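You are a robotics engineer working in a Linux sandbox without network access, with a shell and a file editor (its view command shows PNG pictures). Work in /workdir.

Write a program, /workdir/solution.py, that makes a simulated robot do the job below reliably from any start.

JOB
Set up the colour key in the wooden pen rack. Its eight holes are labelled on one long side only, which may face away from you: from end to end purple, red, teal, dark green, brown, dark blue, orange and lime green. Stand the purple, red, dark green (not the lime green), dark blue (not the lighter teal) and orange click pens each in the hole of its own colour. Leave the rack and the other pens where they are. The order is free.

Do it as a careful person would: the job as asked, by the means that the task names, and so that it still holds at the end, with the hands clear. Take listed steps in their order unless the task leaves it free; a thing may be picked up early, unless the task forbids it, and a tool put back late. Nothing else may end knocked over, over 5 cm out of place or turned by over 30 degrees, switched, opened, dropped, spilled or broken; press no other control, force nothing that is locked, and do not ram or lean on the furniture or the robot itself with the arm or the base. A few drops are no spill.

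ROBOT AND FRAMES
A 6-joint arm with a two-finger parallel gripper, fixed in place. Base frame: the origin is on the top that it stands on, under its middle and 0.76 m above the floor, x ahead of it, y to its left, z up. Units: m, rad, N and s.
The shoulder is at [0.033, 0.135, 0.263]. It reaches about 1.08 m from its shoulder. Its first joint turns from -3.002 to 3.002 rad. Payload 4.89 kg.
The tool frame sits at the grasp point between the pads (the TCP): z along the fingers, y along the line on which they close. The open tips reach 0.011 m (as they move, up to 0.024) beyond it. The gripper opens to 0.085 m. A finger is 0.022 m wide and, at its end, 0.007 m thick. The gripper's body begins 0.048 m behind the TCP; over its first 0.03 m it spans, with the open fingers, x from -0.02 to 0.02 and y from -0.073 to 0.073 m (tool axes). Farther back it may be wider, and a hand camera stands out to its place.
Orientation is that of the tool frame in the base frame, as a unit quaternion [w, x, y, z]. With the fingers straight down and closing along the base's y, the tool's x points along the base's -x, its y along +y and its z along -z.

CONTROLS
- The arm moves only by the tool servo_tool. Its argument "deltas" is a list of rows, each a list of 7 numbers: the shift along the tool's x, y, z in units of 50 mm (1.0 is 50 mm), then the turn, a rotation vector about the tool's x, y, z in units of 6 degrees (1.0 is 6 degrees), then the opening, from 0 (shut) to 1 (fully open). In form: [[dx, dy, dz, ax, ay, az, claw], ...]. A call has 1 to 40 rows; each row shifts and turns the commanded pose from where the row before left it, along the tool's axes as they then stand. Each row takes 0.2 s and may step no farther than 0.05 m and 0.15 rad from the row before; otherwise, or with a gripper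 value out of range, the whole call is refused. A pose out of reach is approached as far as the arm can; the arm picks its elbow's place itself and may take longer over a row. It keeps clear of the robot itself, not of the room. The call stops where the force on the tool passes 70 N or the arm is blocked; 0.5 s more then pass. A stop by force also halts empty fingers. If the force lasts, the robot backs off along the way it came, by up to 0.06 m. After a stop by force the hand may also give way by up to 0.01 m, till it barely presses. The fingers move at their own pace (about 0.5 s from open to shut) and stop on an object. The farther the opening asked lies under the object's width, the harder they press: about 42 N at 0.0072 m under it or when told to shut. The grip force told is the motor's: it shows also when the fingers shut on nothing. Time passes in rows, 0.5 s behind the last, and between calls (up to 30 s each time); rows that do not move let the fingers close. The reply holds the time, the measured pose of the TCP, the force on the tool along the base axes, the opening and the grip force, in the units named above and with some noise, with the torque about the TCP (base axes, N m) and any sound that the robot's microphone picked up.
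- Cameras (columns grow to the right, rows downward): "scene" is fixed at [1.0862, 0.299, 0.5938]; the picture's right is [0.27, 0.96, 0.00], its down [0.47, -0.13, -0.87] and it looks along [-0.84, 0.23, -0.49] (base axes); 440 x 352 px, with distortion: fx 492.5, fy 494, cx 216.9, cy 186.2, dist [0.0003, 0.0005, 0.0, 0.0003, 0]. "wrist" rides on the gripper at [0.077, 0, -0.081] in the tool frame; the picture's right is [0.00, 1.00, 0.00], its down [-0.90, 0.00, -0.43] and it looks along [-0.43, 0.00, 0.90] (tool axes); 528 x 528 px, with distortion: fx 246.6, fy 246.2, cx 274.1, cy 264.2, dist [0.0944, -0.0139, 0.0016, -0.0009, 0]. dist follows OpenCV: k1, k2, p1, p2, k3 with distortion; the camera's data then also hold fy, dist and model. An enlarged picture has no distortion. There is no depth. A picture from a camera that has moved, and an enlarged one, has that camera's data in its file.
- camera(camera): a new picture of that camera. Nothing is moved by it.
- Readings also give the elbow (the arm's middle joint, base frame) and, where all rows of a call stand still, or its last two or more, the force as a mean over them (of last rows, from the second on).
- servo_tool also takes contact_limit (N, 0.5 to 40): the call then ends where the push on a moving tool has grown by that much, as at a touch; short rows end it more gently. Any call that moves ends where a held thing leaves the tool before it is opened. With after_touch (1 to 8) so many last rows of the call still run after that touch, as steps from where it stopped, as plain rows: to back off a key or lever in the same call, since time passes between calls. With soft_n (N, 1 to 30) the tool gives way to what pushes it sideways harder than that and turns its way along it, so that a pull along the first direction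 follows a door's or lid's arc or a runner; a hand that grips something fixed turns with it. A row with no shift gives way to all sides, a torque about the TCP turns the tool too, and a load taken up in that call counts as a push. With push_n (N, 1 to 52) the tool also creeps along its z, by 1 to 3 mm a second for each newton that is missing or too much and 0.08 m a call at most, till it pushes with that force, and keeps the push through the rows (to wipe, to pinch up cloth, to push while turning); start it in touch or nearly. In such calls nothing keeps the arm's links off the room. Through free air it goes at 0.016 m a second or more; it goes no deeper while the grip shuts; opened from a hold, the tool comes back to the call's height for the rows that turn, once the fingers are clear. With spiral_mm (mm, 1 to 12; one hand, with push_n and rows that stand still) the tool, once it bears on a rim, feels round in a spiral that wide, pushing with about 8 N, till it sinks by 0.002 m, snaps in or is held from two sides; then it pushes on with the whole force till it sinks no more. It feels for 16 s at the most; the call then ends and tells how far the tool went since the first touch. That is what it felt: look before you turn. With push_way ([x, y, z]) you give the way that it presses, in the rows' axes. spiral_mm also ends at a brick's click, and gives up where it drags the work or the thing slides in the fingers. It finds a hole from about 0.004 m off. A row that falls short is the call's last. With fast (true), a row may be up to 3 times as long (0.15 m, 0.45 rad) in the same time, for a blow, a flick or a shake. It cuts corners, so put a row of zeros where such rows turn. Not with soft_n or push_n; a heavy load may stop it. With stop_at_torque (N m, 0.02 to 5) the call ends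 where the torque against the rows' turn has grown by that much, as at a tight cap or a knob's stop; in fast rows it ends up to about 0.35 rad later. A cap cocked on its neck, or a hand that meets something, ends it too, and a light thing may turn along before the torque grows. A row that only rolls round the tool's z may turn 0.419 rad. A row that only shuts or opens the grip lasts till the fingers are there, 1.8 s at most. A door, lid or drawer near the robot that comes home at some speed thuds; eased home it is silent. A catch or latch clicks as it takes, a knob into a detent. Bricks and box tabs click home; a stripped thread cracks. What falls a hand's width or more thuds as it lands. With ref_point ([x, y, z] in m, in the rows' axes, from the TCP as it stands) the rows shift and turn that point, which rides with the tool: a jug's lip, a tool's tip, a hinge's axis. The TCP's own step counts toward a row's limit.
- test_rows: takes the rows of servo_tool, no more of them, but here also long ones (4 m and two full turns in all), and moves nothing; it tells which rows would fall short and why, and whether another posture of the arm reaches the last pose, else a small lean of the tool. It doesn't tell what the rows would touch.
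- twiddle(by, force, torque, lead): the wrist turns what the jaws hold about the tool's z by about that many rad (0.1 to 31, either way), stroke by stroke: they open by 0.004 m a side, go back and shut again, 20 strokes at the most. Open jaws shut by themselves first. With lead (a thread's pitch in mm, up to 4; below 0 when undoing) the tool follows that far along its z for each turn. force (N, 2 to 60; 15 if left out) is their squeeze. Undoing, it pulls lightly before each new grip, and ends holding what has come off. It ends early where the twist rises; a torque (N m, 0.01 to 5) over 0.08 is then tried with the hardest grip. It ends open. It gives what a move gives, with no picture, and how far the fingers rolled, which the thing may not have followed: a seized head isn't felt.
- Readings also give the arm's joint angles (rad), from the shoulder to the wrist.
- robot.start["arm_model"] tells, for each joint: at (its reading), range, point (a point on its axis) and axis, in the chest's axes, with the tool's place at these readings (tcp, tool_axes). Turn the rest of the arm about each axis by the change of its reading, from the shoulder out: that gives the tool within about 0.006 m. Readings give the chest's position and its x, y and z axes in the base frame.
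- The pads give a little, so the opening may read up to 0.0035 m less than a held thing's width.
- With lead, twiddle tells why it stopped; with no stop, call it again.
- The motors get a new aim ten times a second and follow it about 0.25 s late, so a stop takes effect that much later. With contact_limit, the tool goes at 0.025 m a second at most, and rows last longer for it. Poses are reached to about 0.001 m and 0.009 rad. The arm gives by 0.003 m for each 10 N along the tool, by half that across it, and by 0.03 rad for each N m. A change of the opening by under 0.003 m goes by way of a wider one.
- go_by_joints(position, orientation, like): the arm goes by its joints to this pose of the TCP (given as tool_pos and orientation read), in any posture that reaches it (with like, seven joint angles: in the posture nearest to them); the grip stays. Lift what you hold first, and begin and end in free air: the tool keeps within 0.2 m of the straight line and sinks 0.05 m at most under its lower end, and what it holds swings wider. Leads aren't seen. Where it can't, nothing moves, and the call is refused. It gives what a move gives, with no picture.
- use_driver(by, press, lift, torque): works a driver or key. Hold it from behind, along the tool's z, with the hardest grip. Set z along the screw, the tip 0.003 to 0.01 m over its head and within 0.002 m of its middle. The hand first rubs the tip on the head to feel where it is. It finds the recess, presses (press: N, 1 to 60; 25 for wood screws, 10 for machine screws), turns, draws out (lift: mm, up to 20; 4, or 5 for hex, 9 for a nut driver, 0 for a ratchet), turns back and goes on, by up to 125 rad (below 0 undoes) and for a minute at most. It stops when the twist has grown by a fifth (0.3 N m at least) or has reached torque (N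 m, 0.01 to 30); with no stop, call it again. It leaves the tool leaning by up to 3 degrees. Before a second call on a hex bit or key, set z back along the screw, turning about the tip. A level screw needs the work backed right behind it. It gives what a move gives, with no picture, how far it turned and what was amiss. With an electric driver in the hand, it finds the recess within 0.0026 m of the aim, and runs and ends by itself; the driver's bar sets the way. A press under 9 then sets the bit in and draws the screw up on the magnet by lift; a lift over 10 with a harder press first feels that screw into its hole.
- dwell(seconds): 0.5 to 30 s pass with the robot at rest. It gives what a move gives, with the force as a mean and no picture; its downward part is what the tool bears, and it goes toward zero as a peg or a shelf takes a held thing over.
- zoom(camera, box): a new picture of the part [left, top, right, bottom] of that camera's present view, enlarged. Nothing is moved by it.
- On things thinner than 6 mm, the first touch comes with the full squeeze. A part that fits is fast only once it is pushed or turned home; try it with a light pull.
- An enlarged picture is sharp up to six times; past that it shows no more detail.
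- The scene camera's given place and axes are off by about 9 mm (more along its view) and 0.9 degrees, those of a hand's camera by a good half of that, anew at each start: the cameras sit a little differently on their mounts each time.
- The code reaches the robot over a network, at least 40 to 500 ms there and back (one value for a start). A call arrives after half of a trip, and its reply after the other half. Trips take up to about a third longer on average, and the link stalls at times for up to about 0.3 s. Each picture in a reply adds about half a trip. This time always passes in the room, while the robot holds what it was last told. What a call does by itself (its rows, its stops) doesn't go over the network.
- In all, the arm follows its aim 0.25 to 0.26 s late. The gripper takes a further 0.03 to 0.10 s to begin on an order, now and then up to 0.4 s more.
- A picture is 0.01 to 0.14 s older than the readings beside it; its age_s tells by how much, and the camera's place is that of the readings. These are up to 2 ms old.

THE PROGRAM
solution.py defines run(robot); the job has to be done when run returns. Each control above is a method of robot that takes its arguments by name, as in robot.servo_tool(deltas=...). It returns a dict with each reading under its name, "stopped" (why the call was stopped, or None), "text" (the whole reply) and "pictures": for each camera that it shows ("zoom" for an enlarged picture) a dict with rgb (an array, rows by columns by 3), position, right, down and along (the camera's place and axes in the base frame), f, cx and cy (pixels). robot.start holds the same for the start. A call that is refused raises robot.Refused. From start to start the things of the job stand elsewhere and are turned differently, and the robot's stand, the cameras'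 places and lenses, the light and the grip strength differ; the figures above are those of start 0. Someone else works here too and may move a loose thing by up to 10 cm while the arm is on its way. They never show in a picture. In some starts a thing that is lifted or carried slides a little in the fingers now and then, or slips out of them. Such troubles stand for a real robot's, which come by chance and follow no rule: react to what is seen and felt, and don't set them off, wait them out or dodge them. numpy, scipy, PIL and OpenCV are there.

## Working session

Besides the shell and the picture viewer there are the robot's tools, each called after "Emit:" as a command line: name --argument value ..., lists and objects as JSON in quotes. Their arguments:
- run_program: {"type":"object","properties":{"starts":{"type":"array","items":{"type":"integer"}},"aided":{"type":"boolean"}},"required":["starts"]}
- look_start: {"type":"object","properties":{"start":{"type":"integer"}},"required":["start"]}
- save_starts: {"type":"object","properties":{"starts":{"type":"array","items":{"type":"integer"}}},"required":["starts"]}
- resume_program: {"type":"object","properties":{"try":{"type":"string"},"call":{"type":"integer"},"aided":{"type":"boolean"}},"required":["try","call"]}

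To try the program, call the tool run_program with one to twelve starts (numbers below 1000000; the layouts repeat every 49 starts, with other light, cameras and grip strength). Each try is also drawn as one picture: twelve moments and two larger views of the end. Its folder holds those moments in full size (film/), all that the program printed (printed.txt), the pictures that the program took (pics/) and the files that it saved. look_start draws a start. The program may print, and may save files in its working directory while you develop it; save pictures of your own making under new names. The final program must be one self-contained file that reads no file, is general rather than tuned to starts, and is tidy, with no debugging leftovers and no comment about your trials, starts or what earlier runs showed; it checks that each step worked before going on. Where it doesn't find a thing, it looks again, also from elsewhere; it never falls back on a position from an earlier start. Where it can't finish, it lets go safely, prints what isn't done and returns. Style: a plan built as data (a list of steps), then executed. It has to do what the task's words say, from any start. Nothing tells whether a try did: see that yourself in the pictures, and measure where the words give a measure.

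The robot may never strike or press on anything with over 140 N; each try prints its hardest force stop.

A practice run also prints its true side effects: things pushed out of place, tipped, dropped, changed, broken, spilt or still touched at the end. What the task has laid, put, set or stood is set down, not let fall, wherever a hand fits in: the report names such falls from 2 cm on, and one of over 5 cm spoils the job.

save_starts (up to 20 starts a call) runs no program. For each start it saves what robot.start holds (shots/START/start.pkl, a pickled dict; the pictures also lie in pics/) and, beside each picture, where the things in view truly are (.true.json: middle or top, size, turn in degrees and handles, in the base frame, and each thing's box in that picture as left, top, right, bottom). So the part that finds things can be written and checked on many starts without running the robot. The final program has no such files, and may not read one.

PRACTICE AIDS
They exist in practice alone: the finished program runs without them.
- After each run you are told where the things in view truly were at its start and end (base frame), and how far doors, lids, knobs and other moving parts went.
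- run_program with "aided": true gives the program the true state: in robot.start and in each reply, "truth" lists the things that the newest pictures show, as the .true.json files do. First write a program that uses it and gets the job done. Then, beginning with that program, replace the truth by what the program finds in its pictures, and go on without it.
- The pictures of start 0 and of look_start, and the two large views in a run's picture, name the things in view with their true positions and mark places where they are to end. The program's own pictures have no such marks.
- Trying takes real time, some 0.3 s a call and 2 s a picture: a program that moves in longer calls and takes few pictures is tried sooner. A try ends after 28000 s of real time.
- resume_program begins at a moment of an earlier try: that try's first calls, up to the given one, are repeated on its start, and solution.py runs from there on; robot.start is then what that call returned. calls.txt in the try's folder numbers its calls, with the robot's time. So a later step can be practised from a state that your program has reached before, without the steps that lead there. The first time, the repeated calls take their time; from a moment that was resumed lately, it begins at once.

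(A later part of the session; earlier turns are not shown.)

View /workdir/dev/m0.png

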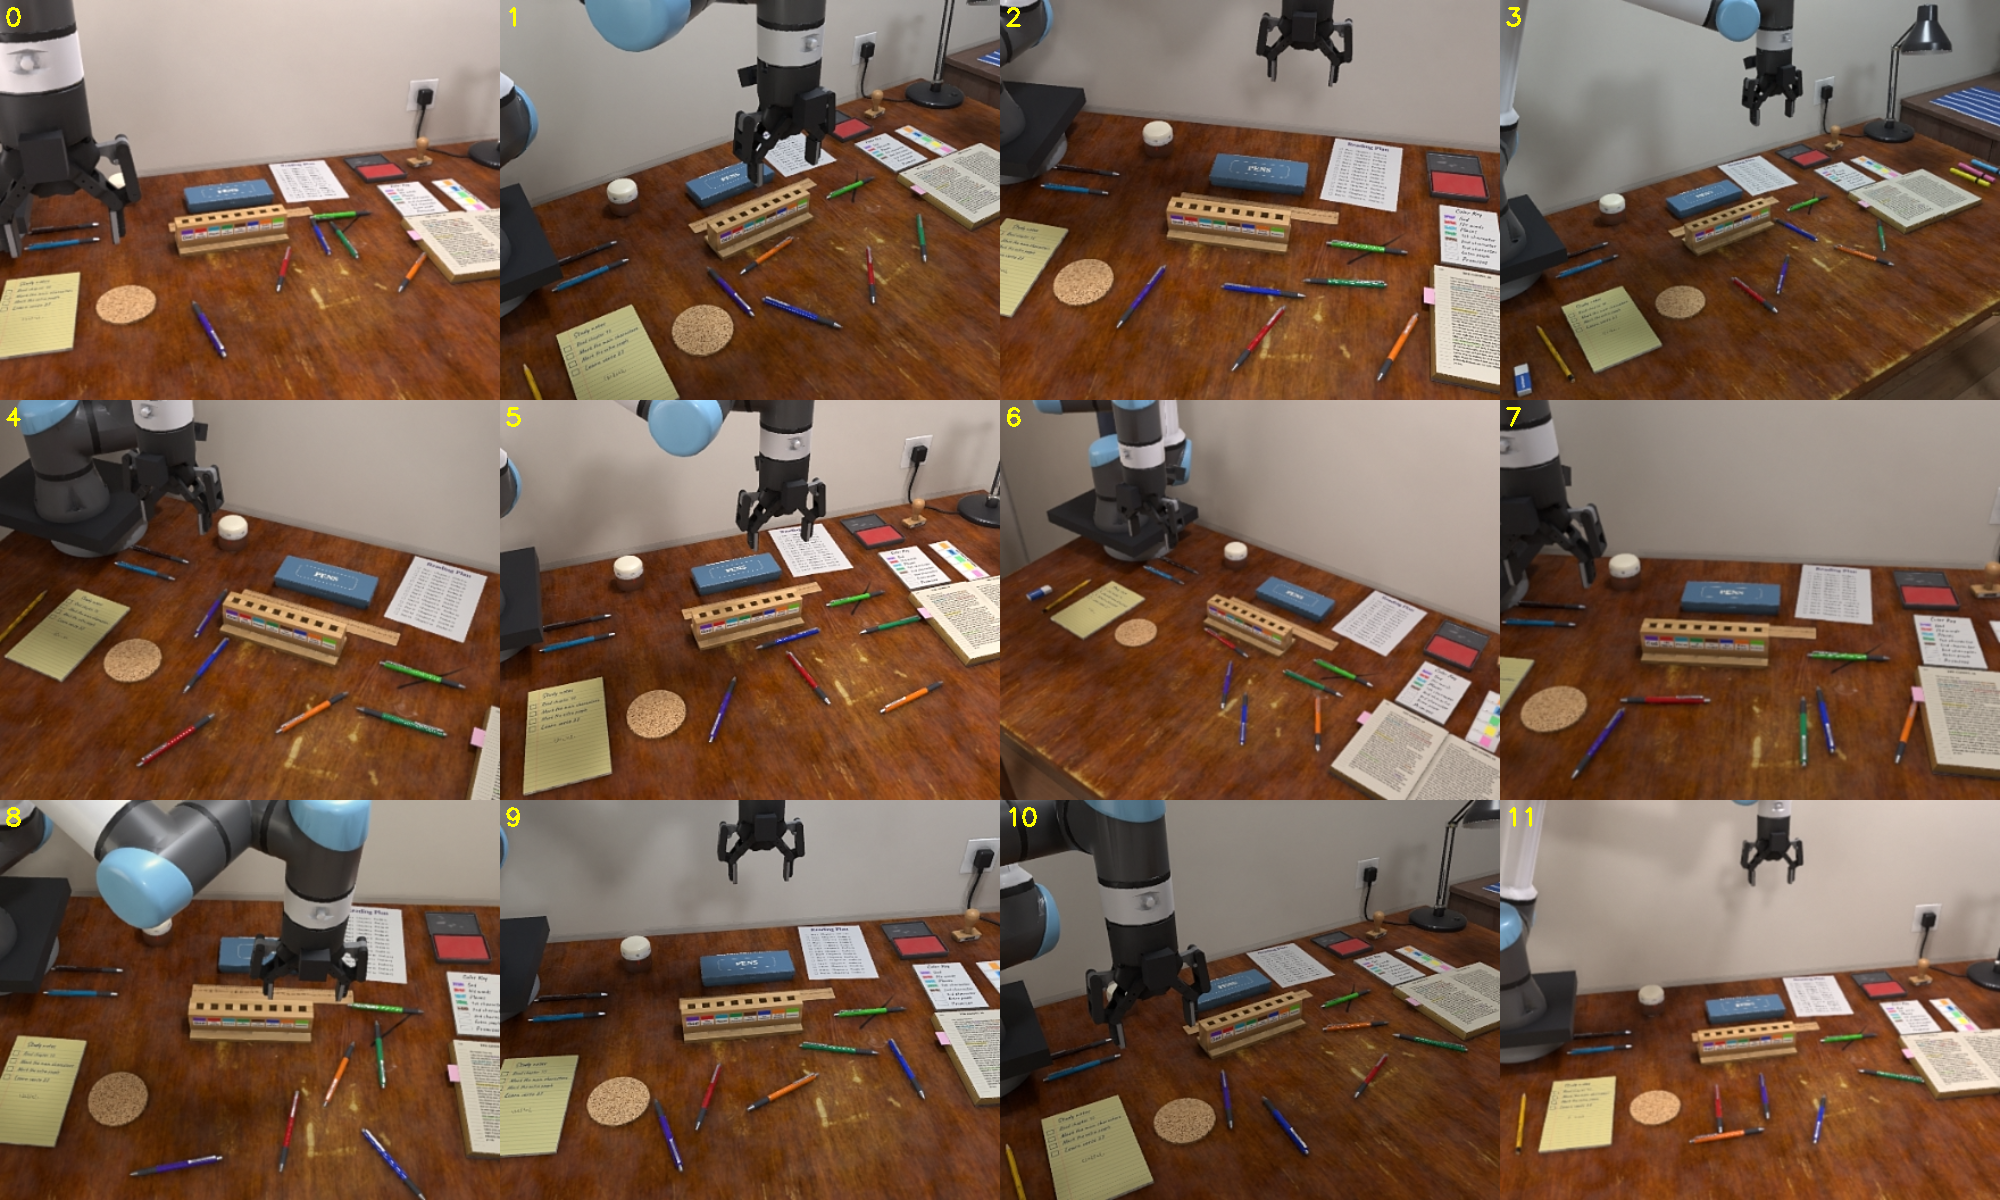

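```bash
cd /workdir; cat > dev/lib0.py <<'E'
import numpy as np, pickle, time
from scipy.spatial.transform import Rotation as Rot
def pose(r):
    w,x,y,z=r['orientation']; return np.array(r['tool_pos']),Rot.from_quat([x,y,z,w]).as_matrix()
def rows_to(p0,R0,p1,R1,claw,step=0.045,turn=0.14):
    rv=Rot.from_matrix(R0.T@R1).as_rotvec()
    n=int(max(1,np.ceil(np.linalg.norm(p1-p0)/step),np.ceil(np.linalg.norm(rv)/turn)))
    rows=[];R=R0
    for i in range(n):
        rows.append([*(R.T@(p1-p0)/n/0.05),*(np.degrees(rv/n)/6),claw]); R=R@Rot.from_rotvec(rv/n).as_matrix()
    return [[float(v) for v in r] for r in rows]
def ori(yaw,tilt=0):
    "tool x toward yaw; z tipped toward yaw by tilt"
    yaw=np.radians(yaw);t=np.radians(tilt)
    h=np.array([np.cos(yaw),np.sin(yaw),0]);u=np.array([0,0,1.])
    z=-u*np.cos(t)+h*np.sin(t);x=h*np.cos(t)+u*np.sin(t)
    return np.column_stack([x,np.cross(z,x),z])
E
cat dev/lib0.py > solution.py; cat >> solution.py <<'E'
def run(robot):
    log=[];r=robot.start
    def go(p,R,claw=1):
        nonlocal r
        p=np.array(p,float)
        r=robot.servo_tool(deltas=rows_to(*pose(r),p,R,claw))
        q,Q=pose(r); print('err',q-p,Rot.from_matrix(R.T@Q).as_rotvec(),list(r['pictures']),r['stopped'],r['time'],r['joint angles'])
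    def snap(box=None):
        c=robot.camera(camera='wrist') if box is None else robot.zoom(camera='wrist',box=box)
        log.append(c); return c
    go([0.33,0.58,0.28],ori(180,20)); print(r['text'])
    c=snap(); print(c['text'],c.keys())
    c=snap([0,0,528,528]); print(c['text'],{k:(v if k!='rgb' else v.shape) for k,v in c['pictures']['zoom'].items()})
    c=snap([0,0,528,300]); print(c['text'],{k:(v if k!='rgb' else v.shape) for k,v in c['pictures']['zoom'].items()})
    c=snap([100,20,364,284]); print(c['text'],{k:(v if k!='rgb' else v.shape) for k,v in c['pictures']['zoom'].items()})
    go([0.24,0.51,0.14],ori(180,10)); snap(); snap([124,30,424,330])
    go([0.28,0.51,0.07],ori(180,45)); snap(); snap([124,30,424,330])
    go([0.162,0.42,0.15],ori(-90,-50)); snap(); snap([124,30,424,330])
    go([0.27,0.71,0.09],ori(180,20)); snap(); snap([124,30,424,330])
    go([0.33,0.56,0.09],ori(154,20)); snap(); snap([124,30,424,330])
    go([0.33,0.56,0.09],ori(154,20),0.0); r=robot.servo_tool(deltas=[[0]*7]);snap(); print(r['text'])
    log.append(robot.zoom(camera='scene',box=[200,130,330,260]))
    pickle.dump(log,open('log.pkl','wb'))
E
```

```text
(no output)
```

Emit:
run_program --starts '[0]' --aided true

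```text
start 0: the program ran to its end; ended at 21 s after 24 calls; force stops 0; side effects: none; picture: runs/004_start0/film.png
truly, at the start (base frame, m): orange click pen middle [0.358, 0.804, 0.005], turned -48.0 degrees; orange rack hole top [0.161, 0.575, 0.01], turned 90.0 degrees; blue click pen middle [0.192, 0.687, 0.005], turned 175.0 degrees; blue rack hole top [0.161, 0.549, 0.01], turned 90.0 degrees; green click pen middle [0.217, 0.727, 0.005], turned 180.0 degrees; green rack hole top [0.161, 0.497, 0.01], turned 90.0 degrees; red click pen middle [0.289, 0.579, 0.005], turned -26.0 degrees; red rack hole top [0.161, 0.445, 0.01], turned 90.0 degrees; purple click pen middle [0.408, 0.413, 0.005], turned -170.0 degrees; purple rack hole top [0.161, 0.419, 0.01], turned 90.0 degrees; purple pen clip middle [0.452, 0.42, 0.012], turned to -0.0 degrees (shut 0.0, open 9.0); purple pen button middle [0.471, 0.424, 0.005], slid to -0.0 (shut 0.0, open 0.008); coaster middle [0.319, 0.29, 0.003], turned 90.0 degrees
truly, at the end (base frame, m): orange click pen middle [0.358, 0.804, 0.005], turned -48.0 degrees; orange rack hole top [0.161, 0.575, 0.01], turned 90.0 degrees; blue click pen middle [0.192, 0.687, 0.005], turned 175.0 degrees; blue rack hole top [0.161, 0.549, 0.01], turned 90.0 degrees; green click pen middle [0.217, 0.727, 0.005], turned 180.0 degrees; green rack hole top [0.161, 0.497, 0.01], turned 90.0 degrees; red click pen middle [0.289, 0.579, 0.005], turned -26.0 degrees; red rack hole top [0.161, 0.445, 0.01], turned 90.0 degrees; purple click pen middle [0.408, 0.413, 0.005], turned -170.0 degrees; purple rack hole top [0.161, 0.419, 0.01], turned 90.0 degrees; red pen clip middle [0.249, 0.599, 0.012], turned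 to -0.0 degrees (shut 0.0, open 9.0); red pen button middle [0.232, 0.608, 0.005], slid to -0.0 (shut 0.0, open 0.008); blue pen button middle [0.252, 0.681, 0.005], slid to 0.0035 (shut 0.0, open 0.008); blue pen clip middle [0.237, 0.682, 0.012], turned to -0.0 degrees (shut 0.0, open 9.0); pen rack middle [0.161, 0.51, 0.029], turned 90.0 degrees; green pen button middle [0.278, 0.727, 0.005], slid to 0.0035 (shut 0.0, open 0.008)
truly, parts that move: purple pen clip turns from 0 (shut) to 9 (open) degrees: -0 at the start, -0 to -0 on the way, -0 at the end; purple pen button slides from 0 (shut) to 8 (open) mm: -0 at the start, -0 to -0 on the way, -0 at the end; green pen clip turns from 0 (shut) to 9 (open) degrees: -0 at the start, -0 to -0 on the way, -0 at the end; lime green pen clip turns from 0 (shut) to 9 (open) degrees: -0 at the start, -0 to -0 on the way, -0 at the end; red pen clip turns from 0 (shut) to 9 (open) degrees: -0 at the start, -0 to -0 on the way, -0 at the end; red pen button slides from 0 (shut) to 8 (open) mm: -0 at the start, -0 to -0 on the way, -0 at the end; blue pen clip turns from 0 (shut) to 9 (open) degrees: -0 at the start, -0 to -0 on the way, -0 at the end; green pen button slides from 0 (shut) to 8 (open) mm: 3.5 at the start, 3.5 to 3.5 on the way, 3.5 at the end
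0.0852
finger_force: 0.1
joint angles: [0.833, 0.482, 0.0, 1.377, 1.616, 1.319, 0.803]
elbow: [0.187, 0.1516, 0.6398]
joints allow a turn about the tool's z of: [2.269, -3.84]
chest position: [0.0, 0.0, 0.263]
chest axes: [[1.0, 0.0001, 0.0], [-0.0001, 1.0, 0.0], [0.0, 0.0, 1.0]]
taken dict_keys(['stopped', 'text', 'taken', 'truth', 'pictures'])
1.08 times; it has an f, cx and cy of its own {'position': array([0.2848, 0.5829, 0.3798]), 'right': array([2.e-03, 1.e+00, 5.e-04]), 'down': array([ 0.9955, -0.0021,  0.0949]), 'along': array([ 9.490e-02,  3.000e-04, -9.955e-01]), 'f': 265.9, 'cx': 272.4, 'cy': 265.1, 'age_s': 0.094, 'rgb': (528, 528, 3)}
1.08 times; it has an f, cx and cy of its own {'position': array([0.2852, 0.5828, 0.3798]), 'right': array([2.e-03, 1.e+00, 8.e-04]), 'down': array([ 0.9955, -0.002 ,  0.095 ]), 'along': array([ 9.500e-02,  6.000e-04, -9.955e-01]), 'f': 266.7, 'cx': 272.4, 'cy': 274.6, 'age_s': 0.107, 'rgb': (528, 528, 3)}
2.06 times; it has an f, cx and cy of its own {'position': array([0.2853, 0.5827, 0.3798]), 'right': array([0.0021, 1.    , 0.001 ]), 'down': array([ 0.9955, -0.0021,  0.095 ]), 'along': array([ 9.500e-02,  9.000e-04, -9.955e-01]), 'f': 509.1, 'cx': 344.5, 'cy': 479.8, 'age_s': 0.107, 'rgb': (528, 528, 3)}
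err [ 0.0007 -0.0034  0.0003] [-0.00398455  0.00570048 -0.0003486 ] [] None 5.5 [0.909, 0.368, 0.0, 1.963, 2.225, 1.428, 0.902]
err [0.0003 0.0012 0.0022] [-0.00184844 -0.00766649 -0.00076565] [] None 7.5 [0.709, 0.707, 0.0, 1.665, 1.73, 1.094, 0.546]
err [ 0.0043  0.0029 -0.0018] [0.00168601 0.05802217 0.07723769] [] None 11.8 [0.642, 0.415, 0.0, 2.786, 3.766, 0.949, -0.665]
err [-0.0008 -0.0004  0.0006] [ 0.00162219 -0.00134332  0.00231673] [] None 15.7 [1.005, 0.86, 0.0, 1.255, 1.922, 1.281, 0.979]
err [ 0.0029 -0.0021  0.0019] [-0.00932364  0.00388355 -0.00046174] [] None 17.5 [0.766, 0.599, 0.0, 1.778, 2.26, 1.237, 1.201]
err [ 0.0004  0.001  -0.0003] [ 0.00566338 -0.00191821  0.00172364] [] None 19.3 [0.775, 0.609, 0.0, 1.765, 2.246, 1.246, 1.21]
time: 20.1
tool_pos: [0.3304, 0.561, 0.0897]
orientation: [-0.169, 0.222, 0.96, 0.036]
force: [-0.1, 0.2, 0.4]
mean force: [-0.08, -0.14, -0.33]
wrist_torque: [-0.02, 0.02, -0.02]
opening: 0.0001
finger_force: 33.8
joint angles: [0.775, 0.609, 0.0, 1.765, 2.246, 1.246, 1.21]
elbow: [0.2292, 0.1737, 0.6135]
joints allow a turn about the tool's z of: [1.745, -4.189]
chest position: [0.0, 0.0, 0.263]
chest axes: [[1.0, 0.0, 0.0], [0.0, 1.0, 0.0], [0.0, 0.0, 1.0]]
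```

```bash
cd /workdir; ls runs/004_start0 runs/004_start0/pics; head -30 runs/004_start0/printed.txt; cut -c1-200 runs/004_start0/calls.txt; cat > dev/sheet.py <<'E'
import numpy as np,cv2
from PIL import Image
def sheet(ims,path,cols=4,size=None,labels=None):
    ims=[np.ascontiguousarray(i if size is None else cv2.resize(i,size,interpolation=cv2.INTER_AREA)).copy() for i in ims]
    for k,i in enumerate(ims): cv2.putText(i,str(k if labels is None else labels[k]),(3,16),0,0.5,(255,255,0),1)
    while len(ims)%cols: ims.append(np.zeros_like(ims[0]))
    Image.fromarray(np.vstack([np.hstack(ims[r:r+cols]) for r in range(0,len(ims),cols)])).save(path)
E
python3 -c "
import pickle,sys;sys.path.insert(0,'dev')
from sheet import *
import glob
L=pickle.load(open(glob.glob('runs/004_start0/**/log.pkl',recursive=True)[0],'rb'))
ims=[list(c['pictures'].values())[0]['rgb'] for c in L]
sheet([ims[i] for i in (0,3,5,7,9,11,13,14,15)],'dev/a.png',3,(528,528))
for t in L[4]['truth']: print(t)
"
```

```text
runs/004_start0:
calls.txt
film
film.png
log.pkl
pics
printed.txt
solution.py

runs/004_start0/pics:
000_scene.json
000_scene.png
000_wrist.json
000_wrist.png
002_wrist.json
002_wrist.png
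003_zoom.json
003_zoom.png
004_zoom.json
004_zoom.png
005_zoom.json
005_zoom.png
008_wrist.json
008_wrist.png
009_zoom.json
009_zoom.png
011_wrist.json
011_wrist.png
012_zoom.json
012_zoom.png
015_wrist.json
015_wrist.png
016_zoom.json
016_zoom.png
018_wrist.json
018_wrist.png
019_zoom.json
019_zoom.png
022_wrist.json
022_wrist.png
023_zoom.json
023_zoom.png
026_wrist.json
026_wrist.png
027_zoom.json
027_zoom.png
err [-0.0005  0.0042 -0.0036] [ 0.00359165 -0.00134332  0.002664  ] [] None 2.6 [0.833, 0.482, 0.0, 1.377, 1.616, 1.319, 0.803]
time: 2.6
tool_pos: [0.3295, 0.5842, 0.2764]
orientation: [-0.173, 0.001, 0.985, -0.002]
force: [0.3, -0.4, -1.5]
wrist_torque: [-0.02, -0.02, 0.0]
opening: 0.0852
finger_force: 0.1
joint angles: [0.833, 0.482, 0.0, 1.377, 1.616, 1.319, 0.803]
elbow: [0.187, 0.1516, 0.6398]
joints allow a turn about the tool's z of: [2.269, -3.84]
chest position: [0.0, 0.0, 0.263]
chest axes: [[1.0, 0.0001, 0.0], [-0.0001, 1.0, 0.0], [0.0, 0.0, 1.0]]
taken dict_keys(['stopped', 'text', 'taken', 'truth', 'pictures'])
1.08 times; it has an f, cx and cy of its own {'position': array([0.2848, 0.5829, 0.3798]), 'right': array([2.e-03, 1.e+00, 5.e-04]), 'down': array([ 0.9955, -0.0021,  0.0949]), 'along': array([ 9.490e-02,  3.000e-04, -9.955e-01]), 'f': 265.9, 'cx': 272.4, 'cy': 265.1, 'age_s': 0.094, 'rgb': (528, 528, 3)}
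1.08 times; it has an f, cx and cy of its own {'position': array([0.2852, 0.5828, 0.3798]), 'right': array([2.e-03, 1.e+00, 8.e-04]), 'down': array([ 0.9955, -0.002 ,  0.095 ]), 'along': array([ 9.500e-02,  6.000e-04, -9.955e-01]), 'f': 266.7, 'cx': 272.4, 'cy': 274.6, 'age_s': 0.107, 'rgb': (528, 528, 3)}
2.06 times; it has an f, cx and cy of its own {'position': array([0.2853, 0.5827, 0.3798]), 'right': array([0.0021, 1.    , 0.001 ]), 'down': array([ 0.9955, -0.0021,  0.095 ]), 'along': array([ 9.500e-02,  9.000e-04, -9.955e-01]), 'f': 509.1, 'cx': 344.5, 'cy': 479.8, 'age_s': 0.107, 'rgb': (528, 528, 3)}
err [ 0.0007 -0.0034  0.0003] [-0.00398455  0.00570048 -0.0003486 ] [] None 5.5 [0.909, 0.368, 0.0, 1.963, 2.225, 1.428, 0.902]
err [0.0003 0.0012 0.0022] [-0.00184844 -0.00766649 -0.00076565] [] None 7.5 [0.709, 0.707, 0.0, 1.665, 1.73, 1.094, 0.546]
err [ 0.0043  0.0029 -0.0018] [0.00168601 0.05802217 0.07723769] [] None 11.8 [0.642, 0.415, 0.0, 2.786, 3.766, 0.949, -0.665]
err [-0.0008 -0.0004  0.0006] [ 0.00162219 -0.00134332  0.00231673] [] None 15.7 [1.005, 0.86, 0.0, 1.255, 1.922, 1.281, 0.979]
err [ 0.0029 -0.0021  0.0019] [-0.00932364  0.00388355 -0.00046174] [] None 17.5 [0.766, 0.599, 0.0, 1.778, 2.26, 1.237, 1.201]
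err [ 0.0004  0.001  -0.0003] [ 0.00566338 -0.00191821  0.00172364] [] None 19.3 [0.775, 0.609, 0.0, 1.765, 2.246, 1.246, 1.21]
time: 20.1
tool_pos: [0.3304, 0.561, 0.0897]
orientation: [-0.169, 0.222, 0.96, 0.036]
force: [-0.1, 0.2, 0.4]
mean force: [-0.08, -0.14, -0.33]
wrist_torque: [-0.02, 0.02, -0.02]
opening: 0.0001
1 2.6 s servo_tool
2 2.7 s camera
3 2.9 s zoom
4 3.1 s zoom
5 3.3 s zoom
6 5.5 s servo_tool
7 5.7 s camera
8 5.8 s zoom
9 7.5 s servo_tool
10 7.7 s camera
11 7.9 s zoom
12 11.8 s servo_tool
13 11.9 s camera
14 12.1 s zoom
15 15.7 s servo_tool
16 15.8 s camera
17 16.0 s zoom
18 17.5 s servo_tool
19 17.7 s camera
20 17.9 s zoom
21 19.3 s servo_tool
22 20.1 s servo_tool
23 20.2 s camera
24 20.4 s zoom
{'name': 'orange click pen', 'centre': [0.358, 0.804, 0.005], 'size': [0.134, 0.01, 0.01], 'yaw': -48.0, 'tilt': 0, 'foot_top_z': [0.0, 0.01]}
{'name': 'orange rack hole', 'top': [0.161, 0.575, 0.01], 'size': [0.014, 0.014], 'yaw': 90.0}
{'name': 'blue click pen', 'centre': [0.192, 0.687, 0.005], 'size': [0.134, 0.01, 0.01], 'yaw': 175.0, 'tilt': 0, 'foot_top_z': [0.0, 0.01]}
{'name': 'blue rack hole', 'top': [0.161, 0.549, 0.01], 'size': [0.014, 0.014], 'yaw': 90.0}
{'name': 'green click pen', 'centre': [0.217, 0.727, 0.005], 'size': [0.134, 0.01, 0.01], 'yaw': 180.0, 'tilt': 0, 'foot_top_z': [0.0, 0.01]}
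{'name': 'green rack hole', 'top': [0.161, 0.497, 0.01], 'size': [0.014, 0.014], 'yaw': 90.0}
{'name': 'red click pen', 'centre': [0.289, 0.579, 0.005], 'size': [0.134, 0.01, 0.01], 'yaw': -26.0, 'tilt': 0, 'foot_top_z': [0.0, 0.01]}
{'name': 'red rack hole', 'top': [0.161, 0.445, 0.01], 'size': [0.014, 0.014], 'yaw': 90.0}
{'name': 'purple click pen', 'centre': [0.408, 0.413, 0.005], 'size': [0.134, 0.01, 0.01], 'yaw': -170.0, 'tilt': 0, 'foot_top_z': [0.0, 0.01]}
{'name': 'purple rack hole', 'top': [0.161, 0.419, 0.01], 'size': [0.014, 0.014], 'yaw': 90.0}
{'name': 'pen rack', 'centre': [0.161, 0.51, 0.029], 'size': [0.22, 0.072, 0.058], 'yaw': 90.0, 'tilt': 0, 'foot_top_z': [0.0, 0.058]}
{'name': 'red pen clip', 'centre': [0.249, 0.599, 0.012], 'moves': 'turns', 'axis': [-0.44, -0.9, 0.0], 'pivot': [0.232, 0.607, 0.012], 'now': -0.0, 'shut_open': [0.0, 9.0]}
{'name': 'red pen button', 'centre': [0.232, 0.608, 0.005], 'moves': 'slides', 'axis': [0.9, -0.44, 0.0], 'now': -0.0, 'shut_open': [0.0, 0.008]}
{'name': 'ruler', 'centre': [0.086, 0.55, 0.002], 'size': [0.312, 0.034, 0.003], 'yaw': 89.0, 'tilt': 0, 'foot_top_z': [0.0, 0.003]}
{'name': 'blue pen clip', 'centre': [0.237, 0.682, 0.012], 'moves': 'turns', 'axis': [0.09, 1.0, 0.0], 'pivot': [0.255, 0.681, 0.012], 'now': -0.0, 'shut_open': [0.0, 9.0]}
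{'name': 'blue pen button', 'centre': [0.252, 0.681, 0.005], 'moves': 'slides', 'axis': [-1.0, 0.09, 0.0], 'now': 0.0035, 'shut_open': [0.0, 0.008]}
```

View /workdir/dev/a.png

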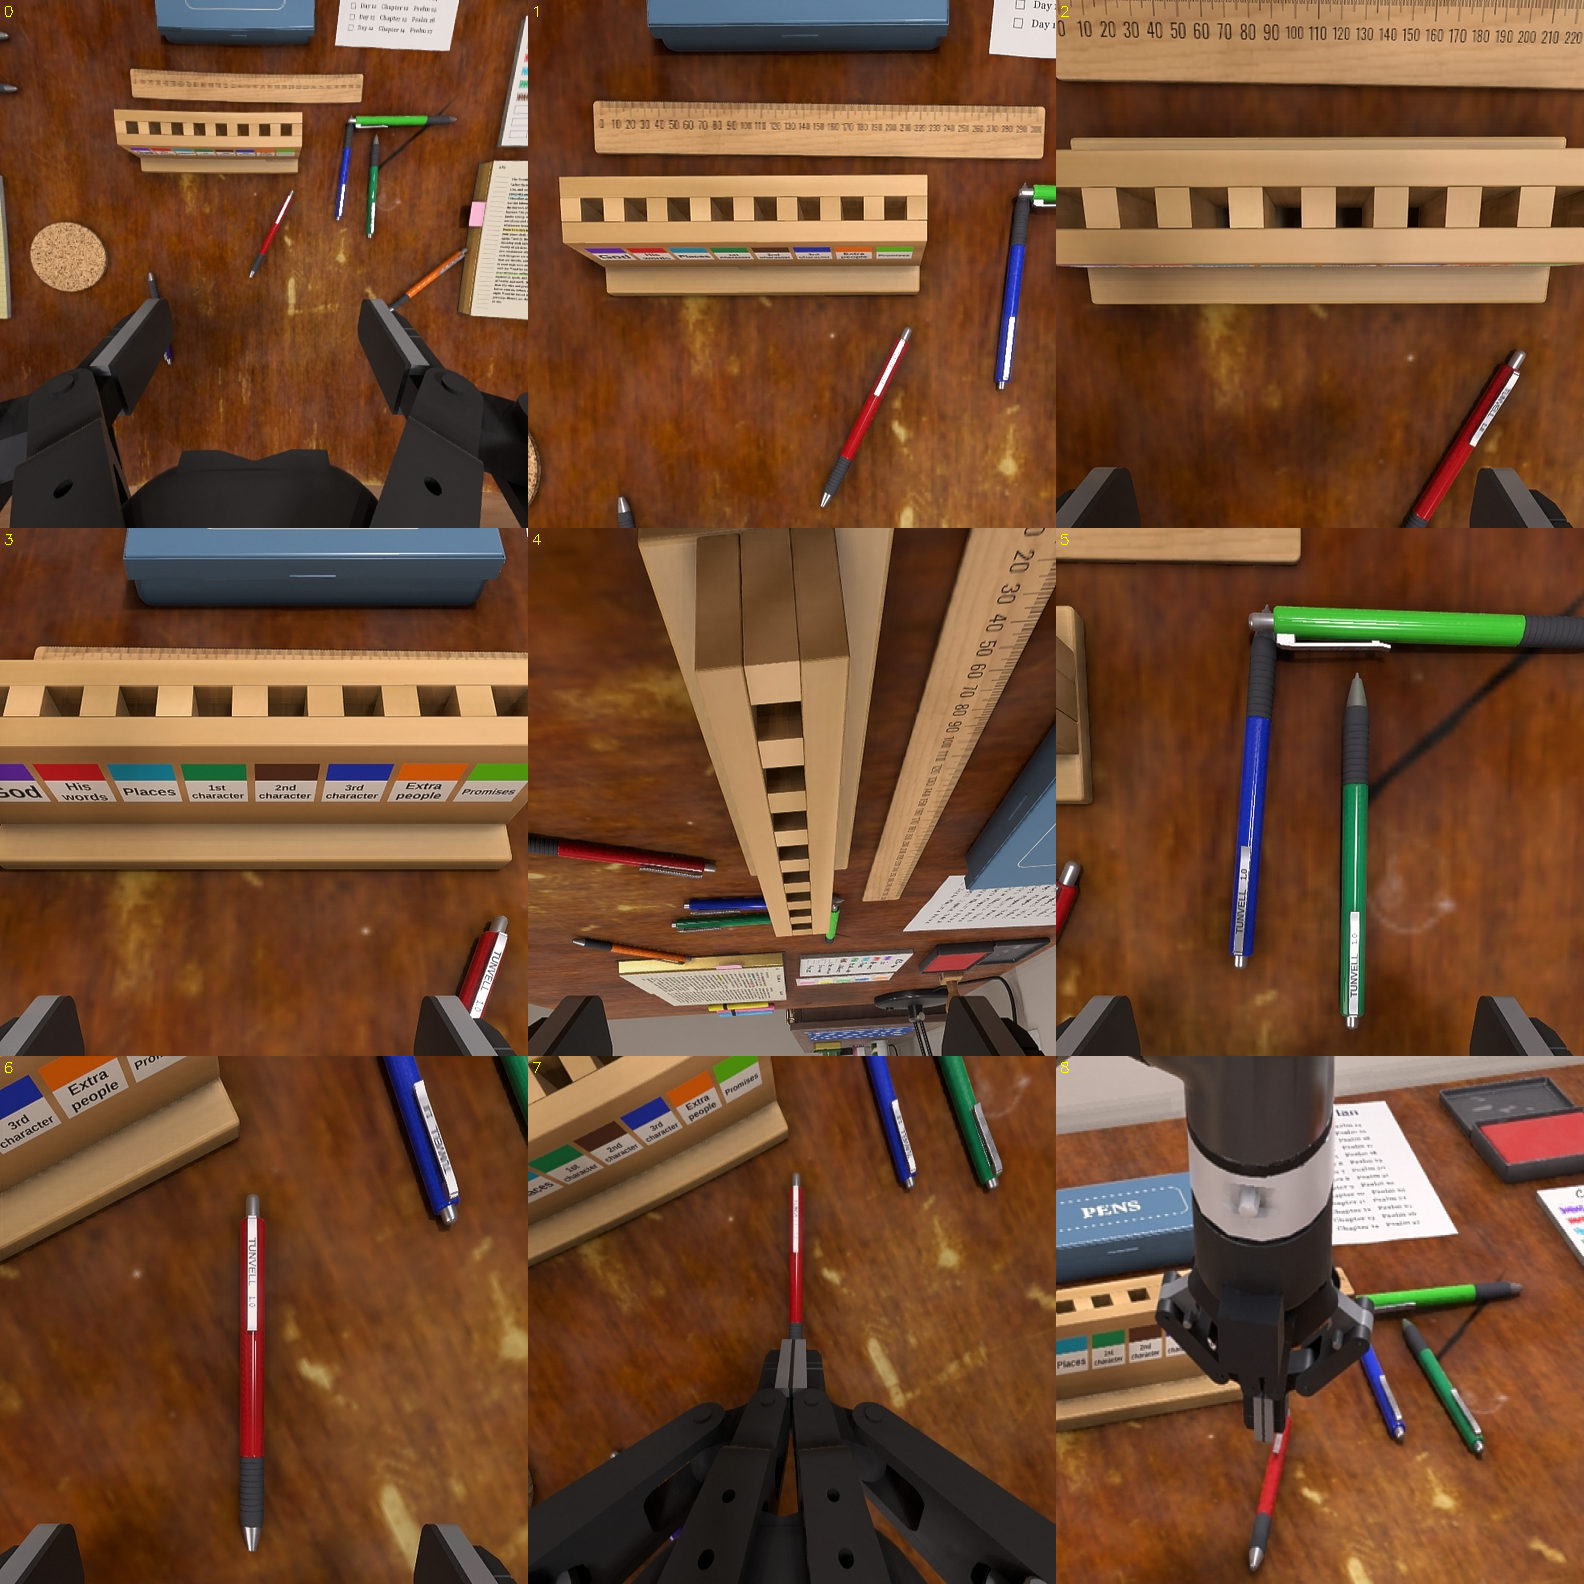

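```bash
cd /workdir; cat dev/lib0.py > solution.py; cat >> solution.py <<'E'
np.set_printoptions(precision=4,suppress=True)
def run(robot):
    log=[];r=robot.start
    T={t['name']:t for t in r['truth']}
    cp,cR=pose(r)
    def rep(tag):
        q,Q=pose(r); print(tag,(q-cp)*1000,Rot.from_matrix(cR.T@Q).as_rotvec(),r['stopped'],r['time'],r['force'],r['opening'],r['finger_force'])
    def go(p,R,claw=1,dw=0,step=0.045,**k):
        nonlocal r,cp,cR
        p=np.array(p,float)
        r=robot.servo_tool(deltas=rows_to(cp,cR,p,R,claw,step),**k)
        cp,cR=p,R
        rep('move')
        if r['stopped']: print(r['text'])
        for i in range(dw):
            r=robot.dwell(seconds=0.5); rep('   dwell')
    def snap(box=None,cam='wrist'):
        c=robot.camera(camera=cam) if box is None else robot.zoom(camera=cam,box=box)
        c['r']=r;log.append(c); return c
    go([0.33,0.58,0.28],ori(180,20),dw=4)
    print(robot.test_rows(deltas=[[1,0,0,0,0,0,1]]))
    print(robot.test_rows(deltas=[[-30,0,0,0,0,0,1]]))
    go([0.33,0.58,0.28],ori(180,20),dw=1)
    go([0.24,0.51,0.14],ori(180,10),dw=3)
    go([0.24,0.515,0.14],ori(180,10),dw=1)
    go([0.24,0.516,0.14],ori(180,10),dw=1)
    go([0.24,0.515,0.14],ori(180,10),dw=1)
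    t=T['purple click pen'];c=np.array(t['centre']);yaw=t['yaw'];d=np.array([np.cos(np.radians(yaw)),np.sin(np.radians(yaw)),0])
    R=ori(yaw,30)
    corner=c-0.018*d;corner[2]=0.001
    p=corner-R@[-0.011,0,0.024]
    side=R[:,1]*0.04
    go(p+side+[0,0,0.02],R,0.12,dw=2)
    go(p+side+[0,0,-0.008],R,0.12,step=0.002,contact_limit=3,dw=2)
    print('corner z',(pose(r)[0]+pose(r)[1]@[-0.011,0,0.024]))
    cp=pose(r)[0]
    go(p+side+[0,0,0.03],R,0.12,dw=1)
    go(p+[0,0,0.03],R,0.3,dw=1);snap([104,30,444,370])
    go(p+[0,0,0.0],R,0.3,dw=1,contact_limit=6);snap([104,30,444,370])
    go(p,R,0,dw=1);snap([104,80,444,420]);snap()
    go(p+[0,0,0.05],R,0,dw=1);snap([104,80,444,420]);snap([184,120,364,300])
    print([x for x in log[-1]['truth'] if 'purple' in x['name']])
    R2=ori(-30,-60)
    tip=R.T@(c+0.069*d-p)
    hole=np.array(T['purple rack hole']['top'])
    go(p+[0,0,0.15],R2,0)
    go(hole+[0,0,0.058]-R2@tip,R2,0,dw=2);snap([104,20,444,360]);snap([200,130,330,260],'scene');print(r['joint angles'])
    print([x for x in log[-1]['truth'] if 'purple' in x['name']])
    go(hole+[0,0,-0.005]-R2@tip,R2,0,dw=2,step=0.004,contact_limit=3);snap([104,20,444,360]);snap([200,130,330,260],'scene');snap(None,'scene')
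    print([x for x in log[-1]['truth'] if 'purple' in x['name']])
    cp=pose(r)[0]
    go(cp,R2,0.3)
    go(cp-R2[:,2]*0.06,R2,0.3);snap()
    print([x for x in log[-1]['truth'] if 'purple' in x['name']])
    pickle.dump(log,open('log.pkl','wb'))
E
```

```text
(no output)
```

Emit:
run_program --starts '[0]' --aided true

```text
start 0: the program ran to its end; ended at 63 s after 56 calls; force stops 0; side effects: none; picture: runs/005_start0/film.png
truly, at the start (base frame, m): orange click pen middle [0.358, 0.804, 0.005], turned -48.0 degrees; orange rack hole top [0.161, 0.575, 0.01], turned 90.0 degrees; blue click pen middle [0.192, 0.687, 0.005], turned 175.0 degrees; blue rack hole top [0.161, 0.549, 0.01], turned 90.0 degrees; green click pen middle [0.217, 0.727, 0.005], turned 180.0 degrees; green rack hole top [0.161, 0.497, 0.01], turned 90.0 degrees; red click pen middle [0.289, 0.579, 0.005], turned -26.0 degrees; red rack hole top [0.161, 0.445, 0.01], turned 90.0 degrees; purple click pen middle [0.408, 0.413, 0.005], turned -170.0 degrees; purple rack hole top [0.161, 0.419, 0.01], turned 90.0 degrees; purple pen clip middle [0.452, 0.42, 0.012], turned to -0.0 degrees (shut 0.0, open 9.0); purple pen button middle [0.471, 0.424, 0.005], slid to -0.0 (shut 0.0, open 0.008); coaster middle [0.319, 0.29, 0.003], turned 90.0 degrees
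truly, at the end (base frame, m): orange click pen middle [0.358, 0.804, 0.005], turned -48.0 degrees; orange rack hole top [0.161, 0.575, 0.01], turned 90.0 degrees; blue click pen middle [0.192, 0.687, 0.005], turned 175.0 degrees; blue rack hole top [0.161, 0.549, 0.01], turned 90.0 degrees; green click pen middle [0.217, 0.727, 0.005], turned 180.0 degrees; green rack hole top [0.161, 0.497, 0.01], turned 90.0 degrees; red click pen middle [0.289, 0.579, 0.005], turned -26.0 degrees; red rack hole top [0.161, 0.445, 0.01], turned 90.0 degrees; purple click pen middle [0.158, 0.422, 0.077], turned -35.0 degrees; purple rack hole top [0.161, 0.419, 0.01], turned 90.0 degrees; purple pen clip middle [0.16, 0.421, 0.122], turned to -0.0 degrees (shut 0.0, open 9.0); purple pen button middle [0.153, 0.426, 0.14], slid to -0.0 (shut 0.0, open 0.008); pen rack middle [0.161, 0.51, 0.029], turned 90.0 degrees; coaster middle [0.319, 0.29, 0.003], turned 90.0 degrees; red pen clip middle [0.249, 0.599, 0.012], turned to -0.0 degrees (shut 0.0, open 9.0); ruler middle [0.086, 0.55, 0.002], turned 89.0 degrees
truly, parts that move: purple pen clip turns from 0 (shut) to 9 (open) degrees: -0 at the start, -0 to -0 on the way, -0 at the end; purple pen button slides from 0 (shut) to 8 (open) mm: -0 at the start, -0 to -0 on the way, -0 at the end; green pen clip turns from 0 (shut) to 9 (open) degrees: -0 at the start, -0 to -0 on the way, -0 at the end; lime green pen clip turns from 0 (shut) to 9 (open) degrees: -0 at the start, -0 to -0 on the way, -0 at the end; pen tin lid turns from 0 (shut) to 115 (open) degrees: -0 at the start, -0 to -0 on the way, -0 at the end; red pen clip turns from 0 (shut) to 9 (open) degrees: -0 at the start, -0 to -0 on the way, -0 at the end
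, 'shut_open': [0.0, 9.0]}, {'name': 'purple pen button', 'centre': [0.159, 0.416, 0.2], 'moves': 'slides', 'axis': [0.0, 0.0, -1.0], 'now': -0.0, 'shut_open': [0.0, 0.008]}]
move [0.701  0.4423 2.4263] [0.0004 0.0025 0.0014] stopped in row 16: the force on the tool changed by as much as was asked; the commanded pose now lies on the row's line, as far along as the tool got 57.3 [1.1, 0.0, 0.5] 0.0101 41.6
time: 57.3
tool_pos: [0.181, 0.4083, 0.0969]
orientation: [-0.129, 0.837, -0.225, -0.482]
force: [1.1, 0.0, 0.5]
wrist_torque: [0.0, -0.01, -0.02]
opening: 0.0101
finger_force: 41.6
joint angles: [0.469, 0.44, 0.0, 2.3, 1.986, 0.759, -2.484]
elbow: [0.2186, 0.0894, 0.6473]
joints allow a turn about the tool's z of: [5.411, -0.524]
chest position: [0.0, 0.0, 0.263]
chest axes: [[1.0, 0.0, 0.0], [0.0, 1.0, 0.0], [0.0, 0.0, 1.0]]
stopped in row 16: the force on the tool changed by as much as was asked; the commanded pose now lies on the row's line, as far along as the tool got
   dwell [0.901  0.4423 2.3263] [ 0.0003 -0.0002  0.0021] None 58.4 [0.0, -0.6, 3.8] 0.0101 41.5
   dwell [0.901  0.4423 2.3263] [ 0.0003 -0.0002  0.0021] None 59.5 [-0.4, -0.3, 5.3] 0.0101 42.1
[{'name': 'purple click pen', 'centre': [0.162, 0.419, 0.077], 'size': [0.134, 0.01, 0.01], 'yaw': -76.0, 'tilt': 90, 'foot_top_z': [0.01, 0.144]}, {'name': 'purple rack hole', 'top': [0.161, 0.419, 0.01], 'size': [0.014, 0.014], 'yaw': 90.0}, {'name': 'purple pen clip', 'centre': [0.169, 0.416, 0.122], 'moves': 'turns', 'axis': [-0.5, -0.87, 0.01], 'pivot': [0.168, 0.416, 0.141], 'now': -0.0, 'shut_open': [0.0, 9.0]}, {'name': 'purple pen button', 'centre': [0.162, 0.42, 0.141], 'moves': 'slides', 'axis': [0.0, -0.01, -1.0], 'now': -0.0, 'shut_open': [0.0, 0.008]}]
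move [0. 0. 0.] [0.0004 0.0025 0.0014] None 61.6 [-0.2, 0.0, -0.3] 0.0257 0.0
move [-1.      0.7808  0.8   ] [0.0035 0.004  0.0018] None 62.6 [1.0, 0.4, 0.5] 0.0257 0.0
[{'name': 'purple click pen', 'centre': [0.158, 0.422, 0.077], 'size': [0.134, 0.01, 0.01], 'yaw': -35.0, 'tilt': 84, 'foot_top_z': [0.01, 0.144]}, {'name': 'purple rack hole', 'top': [0.161, 0.419, 0.01], 'size': [0.014, 0.014], 'yaw': 90.0}, {'name': 'purple pen clip', 'centre': [0.16, 0.421, 0.122], 'moves': 'turns', 'axis': [-0.5, -0.87, 0.01], 'pivot': [0.159, 0.422, 0.141], 'now': -0.0, 'shut_open': [0.0, 9.0]}, {'name': 'purple pen button', 'centre': [0.153, 0.426, 0.14], 'moves': 'slides', 'axis': [0.08, -0.06, -1.0], 'now': -0.0, 'shut_open': [0.0, 0.008]}]
```

```bash
cd /workdir; grep -E "^move|dwell|corner|^\{|^\[" runs/005_start0/printed.txt | cut -c1-260; python3 -c "
import pickle,sys;sys.path.insert(0,'dev')
from sheet import *
L=pickle.load(open('runs/005_start0/log.pkl','rb'))
ims=[list(c['pictures'].values())[0]['rgb'] for c in L]
sheet(ims,'dev/a.png',4,(480,480))
"
```

```text
move [-0.5  4.2 -3.6] [ 0.0036 -0.0013  0.0027] None 2.6 [0.3, -0.4, -1.5] 0.0852 0.1
   dwell [ 0.3  3.7 -3.1] [0.0016 0.0006 0.0023] None 3.7 [0.5, -0.3, -0.1] 0.0852 0.0
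   dwell [ 0.3  3.7 -3.1] [0.0016 0.0006 0.0023] None 4.8 [0.2, -0.4, 0.9] 0.0852 0.0
   dwell [ 0.3  3.7 -3.1] [0.0016 0.0006 0.0023] None 6.0 [0.7, 0.1, -0.9] 0.0852 0.0
   dwell [ 0.3  3.7 -3.1] [0.0016 0.0006 0.0023] None 7.1 [-0.2, 0.1, -0.2] 0.0852 0.0
{'stopped': None, 'text': 'every row is in reach', 'every row is in reach': '', 'truth': [{'name': 'orange click pen', 'centre': [0.358, 0.804, 0.005], 'size': [0.134, 0.01, 0.01], 'yaw': -48.0, 'tilt': 0, 'foot_top_z': [0.0, 0.01]}, {'name': 'orange rack hole
{'stopped': None, 'text': 'would fall short: row 1 (row 1: joint 3 at its end (1 is at the shoulder); short by 1.128 m and 0.0 rad; no clear posture reaches the last pose from here)', 'would fall short': 'row 1 (row 1: joint 3 at its end (1 is at the shoulder)
move [-0.6  4.1 -3.1] [0.0016 0.0006 0.0023] None 8.9 [-0.3, -0.3, 0.0] 0.0852 0.1
   dwell [-0.6  4.1 -3.1] [0.0016 0.0026 0.0023] None 10.0 [0.0, 0.6, -0.3] 0.0852 0.1
move [-0.8  2.8 -0.7] [0.0018 0.0037 0.0022] None 11.6 [0.2, 0.1, 0.7] 0.0852 0.1
   dwell [-0.7  2.8 -0.5] [0.0018 0.0057 0.0022] None 12.8 [0.5, 0.1, -0.3] 0.0852 0.1
   dwell [-0.7  2.8 -0.5] [0.0018 0.0057 0.0022] None 13.9 [0.4, -0.6, 0.2] 0.0852 0.2
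   dwell [-0.7  2.8 -0.5] [0.0018 0.0057 0.0022] None 15.0 [-0.1, 0.1, 0.6] 0.0852 0.1
move [-0.8  1.5 -0.3] [0.0018 0.0057 0.0022] None 15.8 [0.1, -0.4, 0.5] 0.0852 0.0
   dwell [-0.8  1.4 -0.3] [0.0018 0.0057 0.0022] None 17.0 [0.4, -0.4, 0.0] 0.0852 0.1
move [-0.4  1.3 -0.5] [0.0018 0.0057 0.0022] None 17.8 [-0.4, -0.1, 0.1] 0.0852 0.1
   dwell [-0.4  1.3 -0.6] [0.0018 0.0057 0.0022] None 18.9 [-0.4, 0.2, 0.2] 0.0852 0.1
move [ 0.2  1.1 -0.6] [0.0018 0.0057 0.0022] None 19.8 [0.4, -0.1, -1.3] 0.0852 0.1
   dwell [ 0.2  1.1 -0.6] [0.0018 0.0057 0.0022] None 20.9 [0.2, 0.3, 0.1] 0.0852 0.0
move [ 1.1832  1.6525 -1.2846] [0.0002 0.0006 0.0025] None 23.3 [0.8, 1.1, 0.0] 0.0095 0.0
   dwell [ 1.0832  1.5525 -1.3846] [-0.0022  0.0005  0.0039] None 24.4 [0.5, -0.5, 0.8] 0.0095 0.0
   dwell [ 1.0832  1.5525 -1.3846] [-0.0022  0.0005  0.0039] None 25.5 [0.0, -0.4, -0.6] 0.0095 0.0
move [-0.2168  0.7525  7.3154] [-0.0024  0.0024  0.0038] stopped in row 12: the force on the tool changed by as much as was asked; the commanded pose now lies on the row's line, as far along as the tool got 28.6 [0.6, 0.7, 0.7] 0.0095 0.1
   dwell [-0.2168  0.7525  7.3154] [-0.0022  0.0005  0.0039] None 29.7 [-0.3, 0.1, 0.5] 0.0095 0.0
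   dwell [-0.2168  0.7525  7.3154] [-0.0022  0.0005  0.0039] None 30.9 [-0.4, 0.0, -0.1] 0.0095 0.1
corner z [0.4186 0.4563 0.0003]
move [ 0.7832  0.5525 -1.6846] [-0.0005  0.0025  0.0043] None 32.4 [-0.5, 0.2, -0.1] 0.0095 0.1
   dwell [ 0.1832  0.5525 -1.1846] [-0.0022  0.0005  0.0039] None 33.6 [0.1, -0.4, 0.6] 0.0095 0.1
move [-1.5627 -1.1552 -1.2846] [-0.0047 -0.0002  0.0054] None 34.4 [-1.0, 0.0, -0.8] 0.0258 0.1
   dwell [-1.5627 -0.9552 -1.3846] [-0.0003  0.0006  0.0044] None 35.5 [1.0, 0.1, -0.4] 0.0258 0.1
move [-2.2627 -1.5552 -0.9846] [-0.0005  0.0025  0.0043] None 37.6 [-0.1, 0.1, 0.4] 0.0258 0.1
   dwell [-2.0627 -1.2552 -0.7846] [-0.0003  0.0006  0.0044] None 38.7 [-1.5, -0.9, 0.0] 0.0258 0.0
move [-1.9627 -1.1552 -0.4846] [-0.0022  0.0005  0.0039] None 40.1 [0.7, 1.0, 1.6] 0.0101 41.5
   dwell [-1.9627 -1.2552 -0.4846] [-0.0022  0.0005  0.0039] None 41.2 [0.7, -0.2, 0.2] 0.0101 41.1
move [ 0.3373  1.0448 -0.0846] [-0.0022  0.0005  0.0039] None 42.6 [-0.4, 0.0, -0.3] 0.0101 41.7
   dwell [ 0.4373  0.9448 -0.0846] [-0.0022  0.0005  0.0039] None 43.8 [0.3, 0.2, -0.6] 0.0101 41.8
[{'name': 'purple click pen', 'centre': [0.41, 0.414, 0.056], 'size': [0.134, 0.01, 0.01], 'yaw': -170.0, 'tilt': 0, 'foot_top_z': [0.051, 0.06]}, {'name': 'purple rack hole', 'top': [0.161, 0.419, 0.01], 'size': [0.014, 0.014], 'yaw': 90.0}, {'name': 'purple 
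move [ 0.2373 -2.3552 -1.4846] [ 0.0012  0.0018 -0.0013] None 48.6 [0.3, 0.0, -0.3] 0.0101 41.3
move [-1.999  -2.9577 -0.9737] [0.0004 0.0025 0.0014] None 50.5 [0.0, 0.2, -0.4] 0.0101 42.1
   dwell [-2.199  -2.8577 -0.8737] [0.0004 0.0025 0.0014] None 51.7 [-0.4, -0.5, -0.5] 0.0101 41.7
   dwell [-2.199  -2.8577 -0.8737] [0.0004 0.0025 0.0014] None 52.8 [0.3, -0.4, 0.4] 0.0101 41.5
[0.466, 0.267, 0.0, 2.286, 1.798, 0.763, -2.487]
[{'name': 'purple click pen', 'centre': [0.159, 0.416, 0.136], 'size': [0.134, 0.01, 0.01], 'yaw': -42.0, 'tilt': 90, 'foot_top_z': [0.069, 0.203]}, {'name': 'purple rack hole', 'top': [0.161, 0.419, 0.01], 'size': [0.014, 0.014], 'yaw': 90.0}, {'name': 'purpl
move [0.701  0.4423 2.4263] [0.0004 0.0025 0.0014] stopped in row 16: the force on the tool changed by as much as was asked; the commanded pose now lies on the row's line, as far along as the tool got 57.3 [1.1, 0.0, 0.5] 0.0101 41.6
   dwell [0.901  0.4423 2.3263] [ 0.0003 -0.0002  0.0021] None 58.4 [0.0, -0.6, 3.8] 0.0101 41.5
   dwell [0.901  0.4423 2.3263] [ 0.0003 -0.0002  0.0021] None 59.5 [-0.4, -0.3, 5.3] 0.0101 42.1
[{'name': 'purple click pen', 'centre': [0.162, 0.419, 0.077], 'size': [0.134, 0.01, 0.01], 'yaw': -76.0, 'tilt': 90, 'foot_top_z': [0.01, 0.144]}, {'name': 'purple rack hole', 'top': [0.161, 0.419, 0.01], 'size': [0.014, 0.014], 'yaw': 90.0}, {'name': 'purple
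move [0. 0. 0.] [0.0004 0.0025 0.0014] None 61.6 [-0.2, 0.0, -0.3] 0.0257 0.0
move [-1.      0.7808  0.8   ] [0.0035 0.004  0.0018] None 62.6 [1.0, 0.4, 0.5] 0.0257 0.0
[{'name': 'purple click pen', 'centre': [0.158, 0.422, 0.077], 'size': [0.134, 0.01, 0.01], 'yaw': -35.0, 'tilt': 84, 'foot_top_z': [0.01, 0.144]}, {'name': 'purple rack hole', 'top': [0.161, 0.419, 0.01], 'size': [0.014, 0.014], 'yaw': 90.0}, {'name': 'purple
```

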